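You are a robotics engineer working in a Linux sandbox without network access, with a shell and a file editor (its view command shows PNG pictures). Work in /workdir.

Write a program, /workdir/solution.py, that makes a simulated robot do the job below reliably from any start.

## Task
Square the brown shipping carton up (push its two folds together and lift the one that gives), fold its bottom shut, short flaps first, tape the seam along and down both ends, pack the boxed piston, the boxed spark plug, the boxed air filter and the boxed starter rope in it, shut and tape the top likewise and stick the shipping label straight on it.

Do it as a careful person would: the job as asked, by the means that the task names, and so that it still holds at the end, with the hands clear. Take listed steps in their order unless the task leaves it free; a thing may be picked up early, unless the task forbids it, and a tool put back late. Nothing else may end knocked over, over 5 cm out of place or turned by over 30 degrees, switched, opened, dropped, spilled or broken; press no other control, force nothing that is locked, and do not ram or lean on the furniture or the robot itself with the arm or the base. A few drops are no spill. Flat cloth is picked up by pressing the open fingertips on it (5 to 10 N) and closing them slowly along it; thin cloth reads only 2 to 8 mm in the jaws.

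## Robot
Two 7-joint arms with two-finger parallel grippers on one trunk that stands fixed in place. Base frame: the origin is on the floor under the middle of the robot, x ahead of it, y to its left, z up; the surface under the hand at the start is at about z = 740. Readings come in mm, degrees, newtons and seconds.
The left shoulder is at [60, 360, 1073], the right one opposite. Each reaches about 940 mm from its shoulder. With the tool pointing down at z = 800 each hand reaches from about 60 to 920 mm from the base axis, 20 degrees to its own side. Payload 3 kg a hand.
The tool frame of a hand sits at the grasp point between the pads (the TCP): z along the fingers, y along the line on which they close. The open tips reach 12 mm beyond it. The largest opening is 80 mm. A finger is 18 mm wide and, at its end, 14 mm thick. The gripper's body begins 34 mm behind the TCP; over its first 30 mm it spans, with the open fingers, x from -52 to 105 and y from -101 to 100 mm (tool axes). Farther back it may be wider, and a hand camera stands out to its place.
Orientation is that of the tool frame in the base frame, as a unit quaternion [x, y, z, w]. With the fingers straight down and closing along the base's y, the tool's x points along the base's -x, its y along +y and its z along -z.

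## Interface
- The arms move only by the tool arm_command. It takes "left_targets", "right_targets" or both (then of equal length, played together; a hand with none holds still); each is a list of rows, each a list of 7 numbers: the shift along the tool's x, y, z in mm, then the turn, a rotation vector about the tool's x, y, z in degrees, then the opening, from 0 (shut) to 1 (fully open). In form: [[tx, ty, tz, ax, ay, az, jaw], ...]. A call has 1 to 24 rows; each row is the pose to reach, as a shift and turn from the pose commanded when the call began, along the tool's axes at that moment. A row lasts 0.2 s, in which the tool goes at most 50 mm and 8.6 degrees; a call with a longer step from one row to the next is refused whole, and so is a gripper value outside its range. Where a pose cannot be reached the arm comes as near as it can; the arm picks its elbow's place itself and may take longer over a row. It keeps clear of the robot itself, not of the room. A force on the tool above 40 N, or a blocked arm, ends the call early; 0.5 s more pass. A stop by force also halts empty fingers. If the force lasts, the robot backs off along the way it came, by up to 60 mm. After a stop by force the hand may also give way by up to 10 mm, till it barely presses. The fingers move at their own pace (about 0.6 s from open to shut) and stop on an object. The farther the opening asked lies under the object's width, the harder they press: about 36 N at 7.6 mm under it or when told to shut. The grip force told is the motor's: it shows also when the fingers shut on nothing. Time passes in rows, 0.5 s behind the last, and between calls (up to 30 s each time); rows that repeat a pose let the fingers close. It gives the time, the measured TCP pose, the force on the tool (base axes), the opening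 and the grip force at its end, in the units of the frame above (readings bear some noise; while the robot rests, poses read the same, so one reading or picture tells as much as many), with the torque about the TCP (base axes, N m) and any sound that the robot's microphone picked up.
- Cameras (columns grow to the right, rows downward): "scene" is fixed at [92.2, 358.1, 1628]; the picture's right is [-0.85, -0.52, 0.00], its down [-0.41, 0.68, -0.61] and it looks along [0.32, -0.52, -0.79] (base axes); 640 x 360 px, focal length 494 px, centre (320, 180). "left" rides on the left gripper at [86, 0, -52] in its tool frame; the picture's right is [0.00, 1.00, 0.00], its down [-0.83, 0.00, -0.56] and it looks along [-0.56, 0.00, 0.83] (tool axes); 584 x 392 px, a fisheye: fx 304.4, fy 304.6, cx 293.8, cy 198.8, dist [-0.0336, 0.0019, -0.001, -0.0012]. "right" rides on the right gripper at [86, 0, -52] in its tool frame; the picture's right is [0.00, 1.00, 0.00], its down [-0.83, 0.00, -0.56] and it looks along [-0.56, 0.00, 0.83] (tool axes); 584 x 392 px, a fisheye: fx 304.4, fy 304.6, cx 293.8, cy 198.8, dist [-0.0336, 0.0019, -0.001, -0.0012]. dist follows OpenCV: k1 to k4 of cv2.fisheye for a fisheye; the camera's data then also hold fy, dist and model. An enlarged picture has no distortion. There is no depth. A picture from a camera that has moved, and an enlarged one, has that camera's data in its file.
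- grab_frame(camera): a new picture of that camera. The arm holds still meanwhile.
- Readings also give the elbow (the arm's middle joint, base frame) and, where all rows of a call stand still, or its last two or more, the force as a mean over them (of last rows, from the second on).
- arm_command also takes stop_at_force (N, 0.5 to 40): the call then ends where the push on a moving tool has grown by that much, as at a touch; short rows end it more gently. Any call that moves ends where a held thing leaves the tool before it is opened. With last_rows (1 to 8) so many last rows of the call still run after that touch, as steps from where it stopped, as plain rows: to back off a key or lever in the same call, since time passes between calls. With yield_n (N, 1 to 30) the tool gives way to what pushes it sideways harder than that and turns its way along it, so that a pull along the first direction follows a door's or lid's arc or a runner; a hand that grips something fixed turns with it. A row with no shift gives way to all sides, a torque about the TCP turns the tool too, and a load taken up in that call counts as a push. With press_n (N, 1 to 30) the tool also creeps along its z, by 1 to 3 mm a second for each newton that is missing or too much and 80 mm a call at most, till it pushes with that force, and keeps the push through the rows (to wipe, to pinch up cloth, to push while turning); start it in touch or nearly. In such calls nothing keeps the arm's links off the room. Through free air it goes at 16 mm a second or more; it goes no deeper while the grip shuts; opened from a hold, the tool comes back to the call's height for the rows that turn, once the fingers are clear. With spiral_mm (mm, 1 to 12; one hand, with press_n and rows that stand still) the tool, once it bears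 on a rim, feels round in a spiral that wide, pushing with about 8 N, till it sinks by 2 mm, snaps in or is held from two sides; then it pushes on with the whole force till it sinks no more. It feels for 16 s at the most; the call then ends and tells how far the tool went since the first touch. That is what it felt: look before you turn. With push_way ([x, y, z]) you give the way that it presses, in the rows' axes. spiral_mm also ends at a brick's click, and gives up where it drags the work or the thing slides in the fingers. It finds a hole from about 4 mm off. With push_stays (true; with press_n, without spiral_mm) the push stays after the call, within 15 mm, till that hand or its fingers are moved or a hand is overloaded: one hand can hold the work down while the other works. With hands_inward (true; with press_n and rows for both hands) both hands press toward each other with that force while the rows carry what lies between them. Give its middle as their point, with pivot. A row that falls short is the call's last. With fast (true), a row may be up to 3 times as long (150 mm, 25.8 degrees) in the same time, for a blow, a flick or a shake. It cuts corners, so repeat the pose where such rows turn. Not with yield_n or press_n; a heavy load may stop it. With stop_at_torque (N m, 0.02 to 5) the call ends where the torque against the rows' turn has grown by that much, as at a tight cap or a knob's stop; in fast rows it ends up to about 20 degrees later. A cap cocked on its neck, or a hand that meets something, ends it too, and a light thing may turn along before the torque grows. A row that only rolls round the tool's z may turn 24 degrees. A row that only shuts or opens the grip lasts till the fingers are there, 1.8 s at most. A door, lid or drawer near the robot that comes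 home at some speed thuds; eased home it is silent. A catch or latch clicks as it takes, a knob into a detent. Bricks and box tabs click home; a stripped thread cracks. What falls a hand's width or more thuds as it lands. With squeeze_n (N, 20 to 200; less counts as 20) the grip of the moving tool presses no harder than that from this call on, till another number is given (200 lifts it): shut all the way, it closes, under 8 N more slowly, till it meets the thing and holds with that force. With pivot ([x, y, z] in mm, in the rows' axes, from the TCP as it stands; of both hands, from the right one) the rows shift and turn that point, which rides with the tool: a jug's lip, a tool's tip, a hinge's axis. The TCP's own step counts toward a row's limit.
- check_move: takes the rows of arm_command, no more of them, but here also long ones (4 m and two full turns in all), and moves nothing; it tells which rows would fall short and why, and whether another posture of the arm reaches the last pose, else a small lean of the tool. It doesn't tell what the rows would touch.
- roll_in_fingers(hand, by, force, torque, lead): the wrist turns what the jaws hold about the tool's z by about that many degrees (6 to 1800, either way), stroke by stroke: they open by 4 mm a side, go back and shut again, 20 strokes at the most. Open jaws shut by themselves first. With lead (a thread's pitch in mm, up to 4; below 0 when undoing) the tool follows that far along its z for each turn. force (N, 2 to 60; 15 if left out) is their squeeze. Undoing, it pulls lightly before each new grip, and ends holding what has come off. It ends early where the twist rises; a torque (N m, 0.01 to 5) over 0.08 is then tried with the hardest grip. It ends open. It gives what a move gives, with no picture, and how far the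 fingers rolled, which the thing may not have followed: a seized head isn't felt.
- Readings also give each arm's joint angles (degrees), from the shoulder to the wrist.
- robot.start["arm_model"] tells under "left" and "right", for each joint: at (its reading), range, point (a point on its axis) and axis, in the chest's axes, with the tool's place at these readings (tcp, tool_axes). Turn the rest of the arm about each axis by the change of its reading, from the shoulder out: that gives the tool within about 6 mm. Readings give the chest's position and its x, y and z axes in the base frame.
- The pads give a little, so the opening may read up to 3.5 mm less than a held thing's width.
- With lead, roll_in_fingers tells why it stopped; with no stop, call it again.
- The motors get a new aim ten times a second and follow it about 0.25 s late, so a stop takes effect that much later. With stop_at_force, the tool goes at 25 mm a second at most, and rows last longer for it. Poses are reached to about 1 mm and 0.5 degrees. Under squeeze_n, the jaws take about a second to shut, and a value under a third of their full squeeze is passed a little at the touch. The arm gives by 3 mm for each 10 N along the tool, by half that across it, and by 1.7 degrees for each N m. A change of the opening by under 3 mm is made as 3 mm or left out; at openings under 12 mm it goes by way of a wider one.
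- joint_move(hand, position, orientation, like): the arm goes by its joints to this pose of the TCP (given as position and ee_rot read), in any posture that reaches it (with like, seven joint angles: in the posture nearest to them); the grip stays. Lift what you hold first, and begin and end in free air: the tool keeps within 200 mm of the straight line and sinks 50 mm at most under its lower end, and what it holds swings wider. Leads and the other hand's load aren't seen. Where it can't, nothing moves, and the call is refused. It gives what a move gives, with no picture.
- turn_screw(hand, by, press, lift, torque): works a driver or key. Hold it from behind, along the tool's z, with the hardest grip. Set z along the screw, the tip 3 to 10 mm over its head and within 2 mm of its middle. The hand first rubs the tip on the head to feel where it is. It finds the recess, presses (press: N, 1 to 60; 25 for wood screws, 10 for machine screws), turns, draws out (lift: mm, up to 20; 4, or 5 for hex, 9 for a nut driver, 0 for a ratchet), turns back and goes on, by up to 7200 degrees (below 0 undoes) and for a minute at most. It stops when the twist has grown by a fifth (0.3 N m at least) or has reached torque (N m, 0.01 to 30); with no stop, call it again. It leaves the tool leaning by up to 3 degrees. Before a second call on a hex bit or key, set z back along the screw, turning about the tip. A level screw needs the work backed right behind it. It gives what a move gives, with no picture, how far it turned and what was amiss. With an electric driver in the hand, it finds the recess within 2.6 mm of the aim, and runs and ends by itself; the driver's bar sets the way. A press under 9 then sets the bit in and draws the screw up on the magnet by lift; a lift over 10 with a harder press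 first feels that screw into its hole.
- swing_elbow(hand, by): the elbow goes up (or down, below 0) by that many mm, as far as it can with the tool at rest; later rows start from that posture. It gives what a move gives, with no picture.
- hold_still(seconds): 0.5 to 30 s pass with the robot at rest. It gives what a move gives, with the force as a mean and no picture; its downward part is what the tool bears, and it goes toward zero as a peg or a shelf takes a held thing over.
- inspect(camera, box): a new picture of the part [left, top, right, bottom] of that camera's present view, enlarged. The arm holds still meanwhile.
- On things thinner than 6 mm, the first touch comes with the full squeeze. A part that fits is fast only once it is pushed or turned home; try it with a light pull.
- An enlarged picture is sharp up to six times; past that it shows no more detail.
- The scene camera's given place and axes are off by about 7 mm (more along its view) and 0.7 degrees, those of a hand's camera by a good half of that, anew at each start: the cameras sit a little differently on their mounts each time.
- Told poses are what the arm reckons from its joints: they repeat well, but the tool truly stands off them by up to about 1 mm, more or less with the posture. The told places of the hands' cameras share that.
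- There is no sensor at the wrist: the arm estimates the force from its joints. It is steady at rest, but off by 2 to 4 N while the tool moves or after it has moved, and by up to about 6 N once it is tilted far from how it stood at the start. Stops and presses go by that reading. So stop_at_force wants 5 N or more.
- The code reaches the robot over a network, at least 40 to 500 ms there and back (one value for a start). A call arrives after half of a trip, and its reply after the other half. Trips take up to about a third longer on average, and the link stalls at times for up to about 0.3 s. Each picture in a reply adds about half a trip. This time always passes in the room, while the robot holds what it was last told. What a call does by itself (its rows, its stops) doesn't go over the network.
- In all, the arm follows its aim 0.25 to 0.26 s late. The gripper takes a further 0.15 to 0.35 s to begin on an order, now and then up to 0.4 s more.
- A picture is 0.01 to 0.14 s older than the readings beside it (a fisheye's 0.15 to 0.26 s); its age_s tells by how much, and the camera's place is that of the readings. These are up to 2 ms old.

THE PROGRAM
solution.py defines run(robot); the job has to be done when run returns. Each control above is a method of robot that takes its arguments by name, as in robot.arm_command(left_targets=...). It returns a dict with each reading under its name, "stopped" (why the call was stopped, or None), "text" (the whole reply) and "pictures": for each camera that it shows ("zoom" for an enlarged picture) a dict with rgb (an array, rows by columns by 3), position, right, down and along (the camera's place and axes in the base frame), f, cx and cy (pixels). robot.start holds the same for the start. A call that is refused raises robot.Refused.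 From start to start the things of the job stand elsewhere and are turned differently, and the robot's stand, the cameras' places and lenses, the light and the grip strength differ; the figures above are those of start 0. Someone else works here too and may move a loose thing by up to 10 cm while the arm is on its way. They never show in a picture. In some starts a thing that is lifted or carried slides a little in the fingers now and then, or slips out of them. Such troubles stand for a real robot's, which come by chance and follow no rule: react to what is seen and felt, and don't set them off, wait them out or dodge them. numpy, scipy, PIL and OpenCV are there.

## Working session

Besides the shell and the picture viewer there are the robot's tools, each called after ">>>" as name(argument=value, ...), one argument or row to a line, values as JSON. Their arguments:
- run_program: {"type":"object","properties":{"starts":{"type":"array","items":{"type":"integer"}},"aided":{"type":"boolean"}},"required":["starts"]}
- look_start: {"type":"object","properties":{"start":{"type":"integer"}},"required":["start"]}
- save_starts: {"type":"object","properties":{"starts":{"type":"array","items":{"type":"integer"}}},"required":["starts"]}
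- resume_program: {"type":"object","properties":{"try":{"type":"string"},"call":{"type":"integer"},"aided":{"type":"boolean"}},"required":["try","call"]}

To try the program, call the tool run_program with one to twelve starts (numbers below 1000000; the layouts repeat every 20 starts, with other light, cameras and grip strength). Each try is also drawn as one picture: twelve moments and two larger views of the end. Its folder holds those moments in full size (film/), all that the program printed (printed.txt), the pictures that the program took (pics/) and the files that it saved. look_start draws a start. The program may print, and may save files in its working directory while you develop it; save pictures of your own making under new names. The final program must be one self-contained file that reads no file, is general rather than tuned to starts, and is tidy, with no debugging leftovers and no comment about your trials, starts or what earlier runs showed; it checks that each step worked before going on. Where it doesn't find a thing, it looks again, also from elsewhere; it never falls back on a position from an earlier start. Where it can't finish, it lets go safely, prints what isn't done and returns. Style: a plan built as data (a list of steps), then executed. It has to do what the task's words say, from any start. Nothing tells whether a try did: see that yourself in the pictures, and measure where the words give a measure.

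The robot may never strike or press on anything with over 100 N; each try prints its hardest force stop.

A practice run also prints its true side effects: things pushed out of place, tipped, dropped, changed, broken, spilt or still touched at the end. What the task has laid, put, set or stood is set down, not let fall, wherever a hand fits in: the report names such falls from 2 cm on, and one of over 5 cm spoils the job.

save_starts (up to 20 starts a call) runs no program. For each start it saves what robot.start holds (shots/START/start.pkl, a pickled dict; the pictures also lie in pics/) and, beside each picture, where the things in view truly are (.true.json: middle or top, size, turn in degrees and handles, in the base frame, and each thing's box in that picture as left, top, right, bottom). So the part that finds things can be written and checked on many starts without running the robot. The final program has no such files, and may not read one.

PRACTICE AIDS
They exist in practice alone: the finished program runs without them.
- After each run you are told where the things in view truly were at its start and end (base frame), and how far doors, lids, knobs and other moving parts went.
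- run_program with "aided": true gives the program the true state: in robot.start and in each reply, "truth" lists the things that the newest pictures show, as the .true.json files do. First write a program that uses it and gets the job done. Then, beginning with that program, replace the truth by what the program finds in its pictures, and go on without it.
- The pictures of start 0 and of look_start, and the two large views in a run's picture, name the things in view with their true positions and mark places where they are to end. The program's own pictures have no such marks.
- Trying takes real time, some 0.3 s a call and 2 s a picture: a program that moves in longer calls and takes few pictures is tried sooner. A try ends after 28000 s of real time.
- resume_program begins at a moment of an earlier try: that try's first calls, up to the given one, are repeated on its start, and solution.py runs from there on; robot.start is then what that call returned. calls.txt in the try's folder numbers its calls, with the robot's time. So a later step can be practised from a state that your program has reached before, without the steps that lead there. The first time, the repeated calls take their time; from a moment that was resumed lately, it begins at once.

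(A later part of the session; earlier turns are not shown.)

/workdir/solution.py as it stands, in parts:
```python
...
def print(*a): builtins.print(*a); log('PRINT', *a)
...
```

```bash
cd /workdir; cat runs/0{76,89,93,96}_*/log.txt | grep "^PRINT Trying" | sed -E 's/row [0-9]+/row N/; s/(piston|spark plug|air filter|starter rope)/BOX/g' | sort | uniq -c | sort -rn; echo; awk '/^== 10/,/^== 11/' runs/096_start800/log.txt | grep -v "ready+" | cut -c1-200 | head -40;  awk '/^== 12/,/^== 13/' runs/096_start817/log.txt | grep -v "ready+" | cut -c1-200 | head -30
```

```text
     19 PRINT Trying to pack the BOX: the BOX is not in the carton.
     18 PRINT Trying to tape the bottom: the seam is not taped.
     17 PRINT Trying to lay the label on: the label is not on the carton.
     14 PRINT Trying to lay the label on: the label is not to be seen.
      8 PRINT Trying to pack the BOX: stopped in row N (left hand): the held thing left the tool; the commanded pose is now the measured one.
      6 PRINT Trying to tape the top: the seam is not taped.
      5 PRINT Trying to tape the bottom: the right arm has no posture for this.
      4 PRINT Trying to tape the top: stopped in row N (right hand): the held thing left the tool; the commanded pose is now the measured one.
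      4 PRINT Trying to pack the BOX: stopped in row N (left hand): the force on the tool passed its limit at 40 N (the readings are from after the stop); the commanded pose is now the measured one.
      3 PRINT Trying to tape the bottom: the long flaps are jammed.
      2 PRINT Trying to tape the top: the tape does not take on the carton.
      2 PRINT Trying to tape the bottom: the left arm has no posture for this.
      2 PRINT Trying to tape the bottom: stopped in row N (right hand): the held thing left the tool; the commanded pose is now the measured one.
      2 PRINT Trying to square the carton up: the carton does not stay square.
      2 PRINT Trying to square the carton up: out of reach.
      2 PRINT Trying to pack the BOX: there is no room for the hand.
      2 PRINT Trying to pack the BOX: the BOX is not in the hand.
      1 PRINT Trying to tape the top: the right arm has no posture for this.
      1 PRINT Trying to tape the bottom: the left arm finds no way there.
      1 PRINT Trying to tape the bottom: stopped in row N (left hand): the force on the tool passed its limit at 41 N (the readings are from after the stop); the commanded pose is now the measured one.
      1 PRINT Trying to tape the bottom: stopped in row N (left hand): the force on the tool passed its limit at 40 N (the readings are from after the stop); the commanded pose is now the measured one.
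      1 PRINT Trying to press the label down: stopped in row N (right hand): the force on the tool passed its limit at 40 N (the readings are from after the stop); the commanded pose is now the measured one.
      1 PRINT Trying to pack the BOX: the BOX is no longer where it was.
      1 PRINT Trying to pack the BOX: stopped in row N (left hand): the arm was blocked (forearm on something outside); the commanded pose is now the measured one.
      1 PRINT Trying to pack the BOX: something is in the way to the BOX.
      1 PRINT Trying to lay the label on: the left arm finds no way there.
      1 PRINT Trying to fold the first long top flap: the flap stands at 5 degrees.
      1 PRINT Trying to fold the first long top flap: stopped in row N (right hand): the force on the tool passed its limit at 49 N (the readings are from after the stop); the commanded pose is now the measured one.

== 10 pack the piston [496s] #241 real 612
   v25 box piston .61,.93 [419.8 200.6] -28.3 err [0.8 0.6] 0.7 0s
   v25 box starter rope .48,.81 [362.  101.4] -65.8 err [1.  0.4] 1.2 0s
   v25 box air filter .52,.92 [530.8  94.3] -32.4 err [0.8 2.3] 0.6 0s
   v25 box spark plug .35,.81 [392.8 298.8] -90.0 err [0.8 0.8] 0.0 0s
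   jm left [  -4.  -30.   24.  136.   12.   71. -195.] like [ -9. -31.  28.]
  . #248 grasp+3 | l z860 d[-0.3 -0.2 -0.5] F[-1.2 -0.6 -1.2] w74.0 | ql [-7,2,31,155,-3,24,-182]
   v26 box piston .50,.87 [419.9 198.4] -29.8 err [ 0.9 -1.6] -0.8 0s
  . #251 grasp+9 | l z826 d[ 0.5 -0.3  0.6] F[ 0.7 -0.4 -2.1] w74.0 | ql [-9,10,30,154,-16,19,-173]
  . #252 grasp+10 | l z791 d[0.4 0.1 0.7] F[-0.1 -0.3 -1.4] w74.0 | ql [-4,17,22,152,-27,14,-165]
  . #253 grasp+12 | l z791 d[0.3 0.2 0.7] F[ 0.  -0.2 -1.1] w0.0 g20 T[ 1. -8.  8.] | ql [-4,17,22,152,-27,14,-165]
  . #254 grasp+14 | l z826 d[-0.2  0.6  0.5] F[ 2.4 -0.7 -2.1] w0.0 g20 T[-10.  10. -26.] | ql [-10,10,31,154,-16,18,-173]
   @ ['pack', 'grasp', 'require']
PRINT Trying to pack the piston: the piston is not in the hand.
  . #255 feel_for_loss+3 | l z825 d[0.  0.4 0.4] F[ 2.7 -0.7 -2.1] w0.0 g19 T[ -8.  13. -25.] | ql [-10,10,31,154,-16,18,-173]
  . #256 back_off+4 | l z835 d[-0.1  0.2  0.3] F[ 0.8  0.4 -2.1] w20.0 | ql [-13,8,32,154,-12,20,-178]
  . #257 back_off+5 | l z1016 d[0.2 0.2 0.5] F[-2.2 -0.8 -2.5] w20.0 | ql [-10,-23,31,148,14,53,-198]
  . #258 withdraw+1 | ql [-9,-30,26,136,13,71,-199]
   jm left [  1. -33.   7. 142.   4.  71.   6.] like [  2. -33.   6.]
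   MOVED boxed piston [419. 200. 768.] [512.0, 190.0, 768.0] -30.0 0
   v27 carton .27,1.00 [ 479.  -203.9] 243.8 err [ 2.  -1.4] -0.2 skew 1 [] |  -116 90 lw=88 rw=88 0s
   @ ['check_packed', 'require']
PRINT Trying to pack the piston: the piston is not in the carton.
   v28 carton .26,1.00 [ 479.5 -204.8] 243.2 err [ 2.5 -2.3] -0.8 skew 1 [] |  -116 90 lw=88 rw=88 0s
   v29 box piston .13,.28 NONE  0s
   v29 box piston .53,.88/.57,.89 [512.  191.7] 61.7 err [0.  1.7] 1.7 0s
   v29 box starter rope .48,.82 [362.3 100.7] -66.4 err [ 1.3 -0.3] 0.6 0s
   v29 box air filter .53,.92 [530.6  93.5] -32.7 err [0.6 1.5] 0.3 0s
   v29 box spark plug .35,.80 [392.9 297.8] -90.0 err [ 0.9 -0.2] -0.0 0s
  . #273 grasp+3 | l z860 d[-0.5 -0.4  0.1] F[-1.2 -0.1 -0.9] w74.0 | ql [8,9,12,144,-4,27,-5]
   v30 box piston .50,.89 [511.4 194.9] 59.3 err [-0.6  4.9] -0.7 0s
  . #276 grasp+9 | l z825 d[ 0.5 -0.1  0.3] F[ 2.2 -0.8 -0.4] w74.0 | ql [8,15,11,143,-7,22,-3]
  . #277 grasp+10 | l z790 d[ 0.4  0.1 -0.2] F[-0.3 -2.6 -1.7] w74.0 | ql [10,21,8,142,-10,17,-1]
  . #278 grasp+12 | l z790 d[ 0.4  0.  -0.1] F[ 0.  -2.3 -1.7] w52.2 g25 T[5. 1. 6.] | ql [10,21,8,142,-10,17,-1]
  . #279 grasp+14 | l z824 d[ 0.1  0.9 -0.7] F[ 1.2  0.8 -4.4] w52.2 g25 T[-33.   6. -19.] | ql [8,15,11,143,-7,22,-3]
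  . #280 grasp+16 | l z1130 d[ 0.8  0.6 -0.2] F[-0.6 -1.4 -4.7] w52.2 g25 T[  7. -10.  -3.] | ql [7,-16,12,127,4,69,-11]
  . #283 pack+16 | l z968 d[ 0.1  0.3 -0.1] F[-1.7 -0.9 -2.6] w52.2 g25 T[ -6. -10.  -7.] | ql [31,31,28,94,-17,59,-142]
  . #284 pack+18 | l z904 d[0.5 0.  0.2] F[ 0.8  0.5 -2.5] w52.2 g25 T[-25.   8.   7.] | ql [32,37,27,96,-20,52,-140]
  . #285 pack+19 | l z828 d[ 0.2  0.4 -0.2] F[ 0.5 -3.1 -0.6] w52.2 g25 T[ 30.  -1. -10.] | ql [33,44,24,96,-23,46,-138]
  . #286 pack+20 | l z793 d[0. 0. 0.] F[ 1.  -2.6 -0.2] w52.2 g25 T[ 18.  -9. -15.] | ql [34,48,23,94,-25,43,-138]
== 12 pack the air filter [731s] #297 real 806
   v31 box air filter .63,.94 [579.8 261.8] 88.2 err [ 0.8 -1.2] 0.2 0s
   v31 box starter rope .56,.83 [574.6 130.8] -10.8 err [-0.4 -1.2] 0.2 0s
  . #303 grasp+3 | l z839 d[-0.2 -0.4 -0.3] F[-0.9 -1.2  1.4] w75.9 | ql [2,20,7,132,-5,29,-78]
   v32 box air filter .66,.99 [580.1 263.2] 87.9 err [1.1 0.2] -0.1 0s
  . #306 grasp+9 | l z804 d[-0.2  0.5  0.3] F[-1.3  1.5  0.9] w75.9 | ql [3,24,6,131,-7,24,-77]
  . #307 grasp+10 | l z786 d[0. 0. 0.] F[ 0.3 -1.3  1.8] w75.9 | ql [3,27,6,130,-7,23,-77]
   @ ['pack', 'grasp', 'require']
PRINT Trying to pack the air filter: something is in the way to the air filter.
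  . #308 back_off+4 | l z797 d[ 0.2 -0.1  0.5] F[-0.8  0.   1.5] w80.0 | ql [1,26,6,129,-7,24,-79]
  . #309 back_off+5 | l z1015 d[-0.4  0.1 -0.4] F[ 1.4 -0.6  0.3] w80.0 | ql [-2,2,9,126,-1,53,-84]
  . #310 withdraw+1 | ql [-2,-4,9,115,1,69,-85]
   MOVED boxed air filter [579. 263. 757.] [532.0, 232.0, 757.0] 95.0 0
   v33 carton .29,1.00 [ 516.6 -192.6] 237.3 err [ 0.9 -1.6] 0.3 skew 1 [] |  -123 90 lw=88 rw=88 0s
   @ ['check_packed', 'require']
PRINT Trying to pack the air filter: the air filter is not in the carton.
   v34 carton .28,1.00 [ 516.  -192.3] 237.6 err [ 0.2 -1.3] 0.6 skew 1 [] |  -123 90 lw=88 rw=88 0s
   v35 box air filter .39,.60 [550.  233.7] 97.4 err [18.   1.7] 2.4 0s
   v35 box air filter .35,.99/.61,.99/.65,.99 [532.5 230.8] -85.4 err [ 0.5 -1.2] -0.4 1s
   v35 box starter rope .56,.85 [574.6 131.3] -10.7 err [-0.4 -0.7] 0.3 0s
  . #324 grasp+3 | l z840 d[ 0.3 -0.5  0.7] F[-0.2  0.5  0.1] w75.9 | ql [-8,16,20,140,-12,26,-62]
   v36 box air filter .67,.99 [533.2 231.7] -86.0 err [ 1.2 -0.3] -1.0 0s
  . #327 grasp+9 | l z803 d[-0.2  0.2 -0.8] F[-0.5 -1.7 -0.7] w75.9 | ql [-5,22,17,139,-17,22,-59]
  . #328 grasp+10 | l z768 d[ 0.2  0.  -0.7] F[ 0.1  0.3 -1.1] w75.9 | ql [-3,27,14,137,-20,18,-56]
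  . #329 grasp+12 | l z768 d[-0.1  0.2 -0.6] F[-0.1  0.1 -0.5] w53.6 g27 T[16. -3.  8.] | ql [-3,27,14,137,-20,18,-56]
  . #330 grasp+14 | l z803 d[ 0.4  0.6 -0.7] F[-0.6  1.3 -0.9] w53.6 g27 T[ -2.  -6. -10.] | ql [-6,21,17,139,-17,22,-59]
  . #331 grasp+16 | l z1130 d[-0.5  1.5 -0.5] F[-0.4  1.5 -1.1] w53.6 g27 T[ -3.   0. -16.] | ql [-9,-14,22,124,6,69,-76]
  . #333 pack+16 | l z974 d[-0.1  0.6  1. ] F[0.1 0.6 0.6] w53.6 g27 T[1. 4. 3.] | ql [29,45,30,72,-22,69,28]
  . #334 pack+18 | l z908 d[ 0.4  0.1 -0.1] F[0.  0.7 0.4] w53.6 g27 T[  9. -13.  15.] | ql [29,49,30,75,-26,62,30]
  . #335 pack+19 | l z833 d[ 0.2  0.2 -0.4] F[ 0.2  2.2 -0.2] w53.6 g27 T[ 1.  1. -6.] | ql [30,56,28,75,-28,56,30]
```

```bash
cd /workdir; cat tmp/mall.txt | head -60; cp -r src tmp/src_100; cat src/mk; wc -l src/*.py
```

```text
#!/usr/bin/env python3
"""src/mk [-f] [try first_step] [-l last_step] [-x extra.py]: builds solution.py (-f: final, without the development part)"""
import sys, os, pickle, base64, glob, py_compile
os.chdir('/workdir'); a = sys.argv[1:]
def opt(flag):
    if flag in a: i = a.index(flag); v = a[i + 1]; del a[i:i + 2]; return v
last, extra = opt('-l'), opt('-x')
s = '\n\n\n'.join(open(f'src/{f}.py').read().strip('\n') for f in ('core', 'view', 'find', 'skills', 'plan')) + '\n'
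if '-f' not in a:
    state, first, call = '', 0, 0
    if a:
        d = glob.glob(f'runs/{a[0]}*')[0]; first = int(a[1]); call, st = pickle.load(open(f'{d}/s{first:02d}.pkl', 'rb')); state = base64.b64encode(pickle.dumps(st)).decode()
        print('resume', os.path.basename(d), call)
    s += '\n' + open('dev/model.py').read() + f'\nSTATE, FIRST, LAST, CALL0 = {state!r}, {first}, {int(last) + 1 if last else None}, {call}\n' + open('src/dbg.py').read()
    if extra: s += '\n' + open(extra).read()
open('solution.py', 'w').write(s); py_compile.compile('solution.py', doraise=True); print('ok', s.count('\n'), 'lines')
   433 src/core.py
   119 src/dbg.py
    45 src/eyes_truth.py
   172 src/find.py
    56 src/plan.py
   809 src/skills.py
   300 src/view.py
  1934 total
```

```bash
cd /workdir; ps aux | grep -E "mock|mall" | head; cat dev/mall; cat src/plan.py; sed -n 1,330p src/skills.py
```

```text
agent    19343  0.0  0.1   5260  4200 ?        S    15:38   0:00 /bin/bash dev/mall
agent    19347  0.0  0.0   5260  1956 ?        S    15:38   0:00 /bin/bash dev/mall
agent    19429  0.0  0.0   4320  2672 ?        S    15:38   0:00 grep -E mock|mall
#!/bin/bash
cd /workdir; export OMP_NUM_THREADS=1 OPENBLAS_NUM_THREADS=1
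(python3 dev/mock.py 0 1 2 3 4 5 6 7 8 9 > tmp/m1 2>&1 &  python3 dev/mock.py 10 11 12 13 14 15 16 17 18 19 > tmp/m2 2>&1; wait); cat tmp/m1 tmp/m2 | cut -c1-${1:-260}

# ---------------------------------------------------------------- the plan

Step = namedtuple('Step', 'name action check vital', defaults=[True])
ATTEMPTS = 6


def shutting(end, z):
    flaps = ('first short', 'second short', 'first long', 'second long')
    return [*[Step(f'fold the {flap} {end} flap', partial(Job.fold, z=z, index=index), partial(Job.check_folded, z=z, index=index))
              for index, flap in enumerate(flaps)],
            Step(f'tape the {end}', partial(Job.tape, z=z), partial(Job.check_taped, z=z)),
            Step('have the tape gun back in its place', Job.return_gun, Job.check_gun_back, vital=False)]


PLAN = [
    Step('find the things', Job.survey, Job.check_found),
    Step('square the carton up', Job.square_up, Job.check_square),
    Step('stand the carton bottom up', Job.stand_up, partial(Job.check_standing, z=ON_FLAPS)),
    *shutting('bottom', ON_FLAPS),
    Step('turn the carton upright', Job.turn_upright, partial(Job.check_standing, z=UPRIGHT)),
    *[Step(f'pack the {name}', partial(Job.pack, name=name), partial(Job.check_packed, name=name)) for name in BOXES],
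    *shutting('top', UPRIGHT),
    Step('lay the label on', Job.lay_label, Job.label_on_carton),
    Step('press the label down', Job.press_label, Job.check_label),
    Step('clear the hands', Job.clear_hands, Job.check_clear),
]


def succeeds(job, name, deed):
    try:
        deed(job)
    except (Trouble, job.hands.robot.Refused) as trouble:
        print(f'Trying to {name}: {trouble}.')
        job.let_go()
        return False
    return True


def carry_out(job, step):
    """Tries the step till its check passes."""
    for _ in range(ATTEMPTS):
        succeeds(job, step.name, step.action)
        if job.held:
            break
        if succeeds(job, step.name, step.check):
            return True
    return False


def run(robot):
    job, undone = Job(robot), []
    for step in PLAN:
        if job.held or any(earlier.vital for earlier in undone) or not carry_out(job, step):
            undone.append(step)
    print('Not done: ' + '; '.join(step.name for step in undone) + '.' if undone else 'The carton is packed, taped and labelled.')
# ---------------------------------------------------------------- poses of the hands

ALOFT = 1270.0                          # the tape gun swings clear of the carton at this height
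CARRY = 1060.0                          # a box carried at this height clears the standing flaps
SQUARE_YAW = 266.0                      # the flat carton's heading at which both arms squeeze best
LEG = 48.0                              # how far the tape runs down an end wall
SAG = 4.0                               # how far the roller sinks when the gun is lifted by its handle
HANDLE_END = -92.0                      # from the gun's usual grip
LABEL_OFFSET = -43.0                    # from the seam to the label's middle
GUN_GRIP = tool_axes(vec(sin(26), 0, -cos(26)), X)      # so that the handle rests against the hand
GUN_RODS = [(vec(-105, 0, 0), vec(0, 0, 0), 16, 4), (vec(40, 5, 0), vec(170, -25, 0), 26, 5), (vec(48, 48, 0), vec(95, 48, 0), 28, 2)]
PARTS = {'tape gun': [(vec(-52, 0, 0), vec(130, 22, 28)), (vec(150, -15, 0), vec(80, 60, 52)),
                      *[(HUB, vec(a, b, 52)) for a, b in ((108, 40), (80, 80), (40, 108))]],
         'label': [(-FEEDER[2] / 2 * Z, LABEL + FEEDER[2] * Z), (vec(0, 26, -FEEDER[2] / 2), FEEDER)]}
RISING = [(2, 0, 3, 22, 12, 0), (7, 0, 3, 22, 12, 0), (12, 0, 3, 18, 12, 0), (20, 8, 3, 12, 14, 0), (30, 20, 3, 10, 18, 0),
          (45, 48, 3, 8, 24, 0), (60, 85, 14, 6, 30, 0), (75, 120, 28, 4, 38, 0), (84, 135, 34, 2, 44, 3), (90, 135, 34, 0, 46, 6)]


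def way_up(side, pose):
    """Out of a wall's way: up, then on up to where the arm is at ease while the hand rights itself."""
    lean = level(-pose.R[:, 2], 0)
    righted = Rotation.align_vectors([-Z], [pose.R[:, 2]])[0].as_matrix() @ pose.R
    return [pose.by(60 * Z + 25 * lean), Pose(at_ease(side, pose.p + 90 * lean, HIGH), righted, pose.jaw)]


def entering(pairs):
    """Each hand's path through its share of these pairs of poses, with the ways down to it and up from it."""
    return [[*way_up(side, path[0])[::-1], *path, *way_up(side, path[-1])] for side, path in zip(SIDES, zip(*pairs))]


def on_folds(fold, along, angle, slide, left_tilt, squeeze, right_tilt, press):
    """The hands on the two folds of the lying tube, opened to this angle and slid along from where its low fold was."""
    low, inset = fold + slide * along, squeeze / 2 - BOARD * sin(angle)
    left = on_wall(low + inset * along + (2 * TIP_X * sin(left_tilt) - .5) * Z, -along, Z, left_tilt, 36)
    high = low + (LENGTH - inset + WIDTH * cos(angle)) * along + (WIDTH * sin(angle) + BOARD - press) * Z
    right = on_wall(high, along, Z, -right_tilt, 36)
    return left, right.by(8.4 * right.R[:, 2])


def squeezing(tube):
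    """How the hands raise the lying tube: their poses by its angle, and the pairs to go through, the first still off the folds."""
    angle = min(90 + tube.skew, 80)
    stages = [[np.interp(angle, *np.array(RISING).T[[0, i]]) for i in range(6)]] + [stage for stage in RISING if stage[0] > angle + 1]
    pair = partial(on_folds, level(tube.c - ((LENGTH + WIDTH * cos(angle)) / 2 + stages[0][1]) * tube.along, TABLE + BOARD), tube.along)
    return pair, [pair(*stages[0][:3], -20, *stages[0][4:])] + [pair(*stage) for stage in stages]


class Clasp(namedtuple('Clasp', 'back up lead jaw')):
    """Both hands on the end walls: the fingers lie `back` and `up` from the walls' middle, and the hands are rolled by `lead`."""

    def poses(self, c, yaw, roll, tilt, squeeze=12):
        along = heading(yaw)
        middle = c + turn(along, -roll) @ (self.back * heading(yaw + 90) + self.up * Z)
        return [on_wall(middle + k * (LENGTH / 2 + BOARD - squeeze / 2) * along, k * along, turn(along, -roll - self.lead) @ Z, tilt, self.jaw)
                for k in (-1, 1)]

    def route(self, stages):
        """The poses for each of the stages (middle, yaw, roll, hands' tilt), between two that stand off the walls."""
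        return [self.poses(*stages[0], -36), *[self.poses(*stage) for stage in stages], self.poses(*stages[-1], -36)]


STANDING_UP, TURNING_OVER, SHIFTING = Clasp(-28, 35, 10, 14), Clasp(0, -18, 0, 36), Clasp(0, 25, 0, 36)


class Flap(namedtuple('Flap', 'hinge inward R')):
    """A point of a flap's hinge, the way it folds, and how the hand is turned that works on it."""

    @classmethod
    def of(cls, carton, index):
        k, R = (1, -1, -1, 1)[index], tool_axes(-Z, -carton.across)
        if index > 1:
            return cls(carton.c + k * WIDTH / 2 * carton.across + WALL / 2 * Z, -k * carton.across, R)
        hinge = carton.c + k * LENGTH / 2 * carton.along + 23 * heading(carton.yaw + 90 + carton.skew) + (WALL / 2 - 4) * Z
        return cls(hinge, -k * carton.along, R)

    def point(self, angle, reach, off):
        return self.hinge + reach * (Z * cos(angle) + self.inward * sin(angle)) + off * (Z * sin(angle) - self.inward * cos(angle))

    def on_edge(self, angle, lift=0):
        edge = self.point(angle, FLAP, BOARD / 2) + BOARD / 2 * sin(angle) * Z
        return Pose(edge - 7 * self.inward * sin(angle) ** 8 + (TIP + lift) * Z, self.R, 0)

    def leading(self, angle, reach=48, off=0):
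        return Pose(self.point(angle, reach, BOARD + off) - self.inward * (28 + TIP_Y * np.clip((95 - angle) / 10, 0, 1)) + TIP * Z, self.R, 56)

    def pinched(self, jaw):
        return Pose(self.hinge + self.inward * (jaw / 2 - BOARD) + (TIP - 41) * Z, self.R, jaw)


def rolling(carton, along, height, lean=0):
    """The right hand's pose for the roller's axis that far along the seam and over it; lean tips the handle ahead."""
    nose, trail = -(Z * cos(lean) + carton.along * sin(lean)), Z * sin(lean) - carton.along * cos(lean)
    axes = np.column_stack([nose, trail, np.cross(nose, trail)])
    return Pose(carton.top + along * carton.along + height * Z - axes @ (ROLLER - SAG * Z), axes @ GUN_GRIP, 0)


def gun_way(gun, side='right'):
    """A hand's way down to the gun, kept off the shoulder. An upturned gun is taken by its handle's end, so that it hangs."""
    nose = heading(gun.yaw)
    grip = Pose(gun.c + HANDLE_END * nose - 11 * Z, tool_axes(-Z, nose), 46) if gun.lean else Pose(gun.c, gun.axes @ GUN_GRIP, 46)
    reach = level(grip.p - SHOULDER[side], 0)
    out, back = (unit(reach) * max(0, excess) for excess in (440 - np.linalg.norm(reach), np.linalg.norm(reach) - 600))
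    return [grip.by(out - back).at(ALOFT), grip.by(out + 130 * Z), grip.by(out / 3 + 70 * Z), grip.by(35 * Z), grip]


def laying_over(place):
    """The way on which the hanging gun is swung past the vertical and laid on its other side, its nose pointing ahead."""
    arc = [Pose(place + (HANDLE_END + 320 * (1 - cos(angle))) * X + 290 * sin(angle) * Z, turn(Y, -min(55, 1.2 * angle)) @ tool_axes(-Z, -X), 46)
           for angle in (90, 75, 60, 45, 30, 15, 7, 0)]
    return [Pose(at_ease('right', place, ALOFT), arc[-1].R, 46), arc[0].by(60 * Z), *arc]


def gun_route(carton):
    """The poses through which the gun passes when it tapes."""
    roller, near = partial(rolling, carton), -carton.across
    return [roller(-115, 0).by(160 * near).at(ALOFT), roller(-175, 50).by(110 * near), roller(-160, -60), roller(-130, 18), roller(-100, 12),
            roller(0, 12, 10), roller(112, 12, 10), roller(112, 12, 63), roller(135, -66, 63), roller(140, -66, 34), roller(200, 60, 25)]


def pressing(point, back, jaw, lean=25):
    """The edges of both fingertips on a level face, the hand leaning toward `back`."""
    R = tool_axes(-Z * cos(lean) - back * sin(lean), back)
    return Pose(point - R @ vec(TIP_X * (lean > 0), 0, TIP), R, jaw)


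def straddling(carton, angle, lift=0):
    """One fingertip on each long flap where they stand at this angle, so that the push has no sideways part."""
    apart = WIDTH / 2 - 64 * sin(angle - 6) + BOARD * cos(angle)
    point = carton.top + 75 * carton.along + (64 * cos(angle) + BOARD * (sin(angle) - 1) + lift) * Z
    return pressing(point, heading(carton.yaw - 148), min(80, 2 * apart / cos(32)))


def beside_seam(carton, lift):
    return pressing(carton.top + 15 * carton.along - 64 * carton.across + lift * Z, -carton.across, 30)


def pinching(bend, forward, tilt, jaw=0, back=0):
    """The left hand on the label's end, which rises by tilt from where it bends."""
    R = tool_axes(forward * cos(tilt) - Z * sin(tilt), np.cross(forward, Z))
    tips = bend - (22 + back) * R[:, 2]
    R = turn(Z * cos(tilt) + forward * sin(tilt), 20) @ R
    return Pose(tips - TIP * R[:, 2], R, jaw)


def label_way(label):
    """The left hand's way to the end of the label that stands out from its feeder."""
    forward = heading(label.yaw + 90)
    pinch = pinching(label.c - 19 * forward, forward, 35, 56)
    return [pinch.by(200 * Z - 25 * forward), pinch.by(-25 * forward), pinch]


def laying(carton, slope, tilt, lift=0, jaw=0, back=0):
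    """The left hand on the label whose far end lies on the near long flap, while the rest of it rises at this slope."""
    far_end = carton.top + LABEL_OFFSET * carton.across + LABEL[1] / 2 * carton.along
    return pinching(far_end + LABEL[1] * 2 / 3 * (Z * sin(slope) - carton.along * cos(slope)) + lift * Z, carton.along, tilt, jaw, back)


Grip = namedtuple('Grip', 'merit pose width hang')


def grips(box, obstacles):
    """The grips across a box that clear its neighbours, rolled if need be; the box then hangs that far below the TCP."""
    for quarter, roll, play in product(range(4), (0, -6, 6, -12, 12, -17, 17), (22, 14)):
        length, width = box.size[[quarter % 2, 1 - quarter % 2]]
        toward, jaw = heading(box.yaw + 90 * quarter), width + play
        point = box.c + np.clip(49 - length / 2, 0, length / 2 - 11) * toward
        height = max(box.size[2] - 6, 29, TIP + 5 + (jaw / 2 + TIP_Y) * abs(sin(roll)))
        pose = Pose(level(point, TABLE + height), turn(toward, roll) @ tool_axes(-Z, toward), jaw)
        room = clearance(obstacles, hand_points(pose))
        if width < 62 and room > 6:
            yield Grip(min(room, 20) / 4 - abs(roll) / 4 + (play - 22) / 3, pose, width, height - width / 2 * abs(sin(roll)))


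def drags(box, way, obstacles):
    """The poses in which the shut fingertips can drag a box that way, leaning off its neighbours if need be."""
    for yaw, lean in product(range(0, 360, 30), (0, 20, 35)):
        pose = pressing(box.c + box.size[2] / 2 * Z, heading(yaw), 0, lean)
        room = min(clearance(obstacles, hand_points(pose.by(k * way))) for k in (0, 1))
        if room > 6:
            yield Grip(min(room, 20) / 4 - lean / 15, pose, 0, 0)


def way_down(grip):
    """The left hand's way to a grip, from where the arm is at ease."""
    top = Pose(at_ease('left', grip.p, HIGH), tool_axes(-Z, level(grip.R[:, 0], 0)), grip.jaw)
    return [top, grip.by(120 * Z), grip.by(70 * Z), grip.by(35 * Z), grip]


def shut(poses):
    return [pose.opened(0) for pose in poses]


# ---------------------------------------------------------------- the job

class Job:
    """The steps of the job and their checks; each raises Trouble if it finds something amiss."""

    def __init__(self, robot):
        self.hands = Hands(robot)
        self.eyes = Eyes(robot, self.hands)
        self.edge = self.berth = None
        self.carton = Carton(vec(500, -180, TABLE), 280)
        self.things = {}                # what lies on the table, by name
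        self.held = {}                  # for a hand that holds something: its name and the way down to where it belongs
        self.homes = {}                 # where the things lay that have been picked up
        self.stacks = {-1: 0, 1: 0}     # heights of the near and the far stack in the carton
        self.sight = (None, None)       # the finder and the hands' state of the last look at the carton

    # ------------------------------------------------------------ small moves and looks

    def lift(self, side):
        self.hands.go(side, self.hands.aim[side].at(max(HIGH, self.hands.aim[side].p[2])), speed=35, loose=side not in self.held)

    def park(self, side):
        if max(self.hands.aim[side].gap(PARKED[side])) > 5:
            self.hands.ready(side, [PARKED[side]])

    def approach(self, pairs):
        """Brings both hands to just above the first of these pairs of poses, ready to follow them."""
        self.park('left')
        left, right = entering(pairs)
        self.hands.ready('left', left, self.hands.ready('right', right))
        self.hands.both((left[1], right[1]), speed=35)

    def withdraw(self, *sides):
        self.hands.move(speed=30, loose=True, **{side: way_up(side, self.hands.aim[side]) for side in sides})

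    def grasp(self, side, way, name, finder, width):
        """Goes down the way, sees from above the grip that the thing is still there, takes it and goes up again."""
        hands, thing, (*descent, close, grip) = self.hands, self.things[name], way
        hands.go(side, *descent, speed=35)
        hands.trim(side)
        view = self.eyes.view(side)
        sightings = (finder([view.from_nearer(by)], thing, 20) for by in (0, 5, -5, 10, -10))
        require(any(seen and np.linalg.norm(seen.c - thing.c) < 14 and abs(wrap(seen.yaw - thing.yaw)) < 8 for seen in sightings),
                f'the {name} is no longer where it was')
        hands.go(side, close, speed=15)
        hands.go(side, grip, touch=8)
        require(hands.pose(side).p[2] < grip.p[2] + 5, f'something is in the way to the {name}')
        hands.set_jaw(side, 0, 6)
        self.held[side] = name, way
        self.homes.setdefault(name, thing)
        hands.go(side, close.opened(0), speed=7)
        require(abs(hands.pose(side).jaw - width) < 6, f'the {name} is not in the hand')
        hands.go(side, *shut(descent[::-1]), speed=25)

    def put_back(self, side):
        """Sets what the hand holds down where it belongs."""
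        hands, (_, way) = self.hands, self.held[side]
        pose, top = hands.aim[side], way[0].p[2]
        eased = pose._replace(p=at_ease(side, pose.p, top))
        hands.go(side, pose.toward(eased, 4)[0].at(min(pose.p[2] + 100, top)), eased, speed=25)
        hands.ready(side, shut(way))
        hands.go(side, *shut(way[1:-1]), speed=25)
        hands.go(side, way[-1].opened(0).by(-3 * Z), touch=6)
        hands.set_jaw(side, way[-1].jaw)
        self.release(side)
        hands.go(side, way[-2], speed=12, loose=True)
        hands.go(side, *way[-3:0:-1], way[0].at(HIGH), speed=35)

    def release(self, side):
        self.held.pop(side, None)
        self.hands.arms[side].load = []

    def feel_for_loss(self, side):
        """If the fingers have shut on nothing, what they held is to be sought below them."""
        if side in self.held:
            self.hands.set_jaw(side, 0)
            pose, name = self.hands.pose(side), self.held[side][0]
            if pose.jaw < 10:
                thing = self.things[name]
                self.things[name] = thing._replace(c=level(pose.p, thing.c[2]))
                self.release(side)

    def back_off(self, side):
        hands, pose = self.hands, self.hands.aim[side]
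        if pose.p[2] < HIGH - 5:
            loose = pose if side in self.held else pose.opened(min(80, pose.jaw + 20))
            hands.go(side, *[loose] * 3, loose.by(20 * self.carton.outward(pose.p) + 10 * Z), speed=8, loose=True)
            hands.go(side, hands.aim[side].at(max(1015, pose.p[2] + 30)), speed=15, loose=True)
            if side not in self.held:
                if self.held:           # out from under the other arm
                    hands.shift(side, 80 * unit(level(SHOULDER[side] - pose.p, 0)) + 15 * Z, speed=15)
                self.withdraw(side)

    def retire(self, side):
        (self.put_back if side in self.held else self.park)(side)

    def let_go(self):
        """Backs both hands out of whatever they were at, the empty one first unless it is hindered, and puts back what they hold."""
        for order in (1, 1, -1, 1):
            try:
                for move, side in product((self.feel_for_loss, self.back_off, self.retire), sorted(SIDES, key=self.held.__contains__)[::order]):
                    move(side)
                return
            except (Trouble, self.hands.robot.Refused) as trouble:
                print(f'A hand is hindered: {trouble}.')

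    def see_carton(self, finder, z=TABLE):
        if self.sight[0] is not finder or self.sight[1] is not self.hands.reply:
            self.park('left')
            self.carton = self.eyes.find('carton', 'right', finder, self.carton._replace(c=level(self.carton.c, z)), height=1300)
            self.sight = (finder, self.hands.reply)
        return self.carton

    def see(self, name, side, finder):
        self.park(SIDES[side == 'left'])
        self.things[name] = self.eyes.find(name, side, finder, self.things[name])
        return self.things[name]

    def clutter(self, but=None):
        return [part for name, thing in self.things.items() if name != but
                for part in ([thing.part(*part) for part in PARTS[name]] if name in PARTS else [thing])]

    # ------------------------------------------------------------ surveying

    def survey(self):
        """Finds the table's edge and everything on the table."""
        eyes = self.eyes
        right, left = eyes.scan('right'), eyes.scan('left')
        edge = self.edge = find_table_edge([right[2], left[2]])
        searches = [('carton', 'right', right[2:3], find_tube, Carton(vec(edge + 170, -180, TABLE), 280), 240),
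                    ('tape gun', 'right', right[3:], find_gun, Thing(vec(edge + 180, -500, TABLE + 29), 0, np.zeros(3)), 150),
                    ('label', 'left', left[2:], find_label, Thing(vec(edge + 330, 170, TABLE + FEEDER[2]), 270, LABEL), 300)]
        searches += [(name, 'left', left[::2], partial(find_box, name), Thing(vec(edge + 230, 170, TABLE), 0, size), 300)
                     for name, (size, *_) in BOXES.items()]
        searches += [('leaflet', 'right', right[:3], find_leaflet, Thing(vec(edge + 510, -220, TABLE + 133), 270, LEAFLET, -27), 240)]
        for name, side, views, finder, guess, reach in searches:
            self.park(SIDES[side == 'left'])
            self.things[name] = finder(views, guess, reach) or eyes.find(name, side, finder, guess, reach)
```

```bash
cd /workdir; sed -n 330,809p src/skills.py | awk '/def return_gun/,/def check_gun_back/' ; while pgrep -f dev/mock.py >/dev/null; do sleep 5; done; cat tmp/mall.txt
```

```text
    def return_gun(self):
        """Sees that the gun lies where it was taken from; if not, it is tipped, turned over or passed as needed, and brought there."""
        for _ in range(5 if 'tape gun' in self.homes else 0):
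            gun, home = self.see('tape gun', 'right', find_gun), self.homes['tape gun']
            if gun.lean == 90:
                self.tip_gun(gun, home)
            elif gun.lean:
                self.move_gun('right', gun, home._replace(c=vec(self.edge + 150, -600, home.c[2]), yaw=0))
            elif np.linalg.norm(gun.c - home.c) < 22 and abs(wrap(gun.yaw - home.yaw)) < 12:
                del self.homes['tape gun']
                break
            elif gun.c[1] > (130 if self.hands.ease('right', gun_way(gun)) > 8 else -100):
                self.pass_gun()
            else:
                self.move_gun('right', gun, home)

    def check_gun_back(self):
0 e280 t1022 c409 cpu25 [ 421. -218.]271>[30. 30.]271 L[82] berth[ 475. -200.] L[83]
1 e280 t1030 c413 cpu25 [ 385. -178.]280>[60.  0.]272 squup[l2 r8 a46 f197 l:starter rope20 j3] L[82] berth[ 475. -200.] L[83]
2 e230 t1022 c408 cpu27 [ 413. -197.]279>[60.  0.]272 L[89, 63] berth[ 452. -200.] L[89]
3 e330 t1048 c421 cpu28 [ 517. -138.]278>[-75. -15.]260 L[77] berth[ 498. -200.] DRAG air filter L[77]
4 e380 t1027 c410 cpu25 [ 579. -206.]263>[-45.  15.]254 L[83] berth[ 515. -190.] L[83]
5 e280 t1021 c410 cpu25 [ 390. -152.]270>[60.  0.]272 squup[l4 r5 a46 f136 l:piston4 j3] L[75] berth[ 475. -200.] L[75]
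6 e330 t1030 c412 cpu25 [ 561. -156.]350>[0. 0.]266 squup[l12 r9 a26 f2 l:feeder14 j3] L[83] berth[ 498. -200.] L[83]
7 e430 t1016 c407 cpu27 [ 630. -130.]270>[-15.   0.]270 berth[ 532. -180.]
8 e280 t1017 c409 cpu24 [ 471. -199.]262>[-15.   0.]272 L[82] berth[ 475. -200.] L[83]
9 e380 t1025 c411 cpu26 [ 561. -173.]241>[0. 0.]254 L[83] berth[ 515. -190.] L[83]
10 e330 t993 c398 cpu25 [ 476. -167.]258>[0. 0.]258 L[83] berth[ 498. -200.] L[83]
11 e330 t1021 c408 cpu24 [568. -65.]287>[-15. -15.]272 L[85] berth[ 498. -155.] L[85]
12 e380 t1028 c411 cpu27 [ 565. -184.]297>[0. 0.]278 L[83] berth[ 515. -190.] L[83]
13 e380 t1023 c409 cpu27 [ 580. -180.]270>[0. 0.]270 L[83] berth[ 515. -190.] DRAG spark plug L[83]
14 e380 t1024 c409 cpu24 [ 663. -184.]266>[-45.   0.]266 L[83] berth[ 515. -190.] L[83]
15 e380 t1028 c412 cpu24 [ 539. -165.]257>[45. 45.]257 L[78] berth[ 515. -190.] L[78]
16 e280 t1025 c411 cpu25 [ 422. -222.]265>[75. 30.]272 L[82] berth[ 475. -200.] L[83]
17 e380 t1028 c413 cpu29 [ 494. -177.]276>[0. 0.]260 L[83] berth[ 515. -190.] L[83]
18 e380 t1032 c411 cpu24 [ 565. -215.]282>[-45. -45.]254 L[83] berth[ 515. -190.] L[83]
19 e380 t1052 c419 cpu30 [ 600. -174.]253>[-15. -15.]272 L[83] berth[ 515. -190.] DRAG starter rope L[83]
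```

```bash
cd /workdir; src/mk -f; head -30 solution.py; python3 -m pyflakes solution.py 2>&1 | head; python3 - <<'E'
import ast,re
s=open('/workdir/solution.py').read(); t=ast.parse(s)
names=set()
for n in ast.walk(t):
    if isinstance(n,(ast.FunctionDef,ast.ClassDef)): names.add(n.name)
    elif isinstance(n,(ast.Import,ast.ImportFrom)):
        for a in n.names: names.add(a.asname or a.name)
    elif isinstance(n,ast.Name) and isinstance(n.ctx,ast.Store): names.add(n.id)
    elif isinstance(n,ast.Attribute) and isinstance(n.ctx,ast.Store): names.add(n.attr)
    elif isinstance(n,ast.arg): names.add(n.arg)
print([n for n in names if len(re.findall(r'\b'+n+r'\b',s))<2])
print(max(len(l) for l in s.split('\n')))
print([l for l in s.split('\n') if 'open(' in l or 'truth' in l])
E
```

```text
ok 1772 lines
"""Erects a shipping carton, packs it, tapes it shut and labels it. Lengths in mm, angles in degrees."""
from collections import namedtuple
from copy import copy
from functools import partial
from itertools import combinations, product, zip_longest

import cv2
import numpy as np
from scipy.optimize import differential_evolution, least_squares
from scipy.spatial.distance import cdist
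from scipy.spatial.transform import Rotation

# ---------------------------------------------------------------- geometry

X, Y, Z = np.eye(3)
SIDES = ('left', 'right')
TABLE = 740.0
TIP, TIP_X, TIP_Y = 12.4, 8.7, 13.5     # a fingertip's reach past the TCP, half width and thickness


class Trouble(Exception):
    """Something did not go as planned."""


def require(condition, complaint):
    if not condition:
        raise Trouble(complaint)


def vec(*values):
python3.13: No module named pyflakes
[]
165
[]
```

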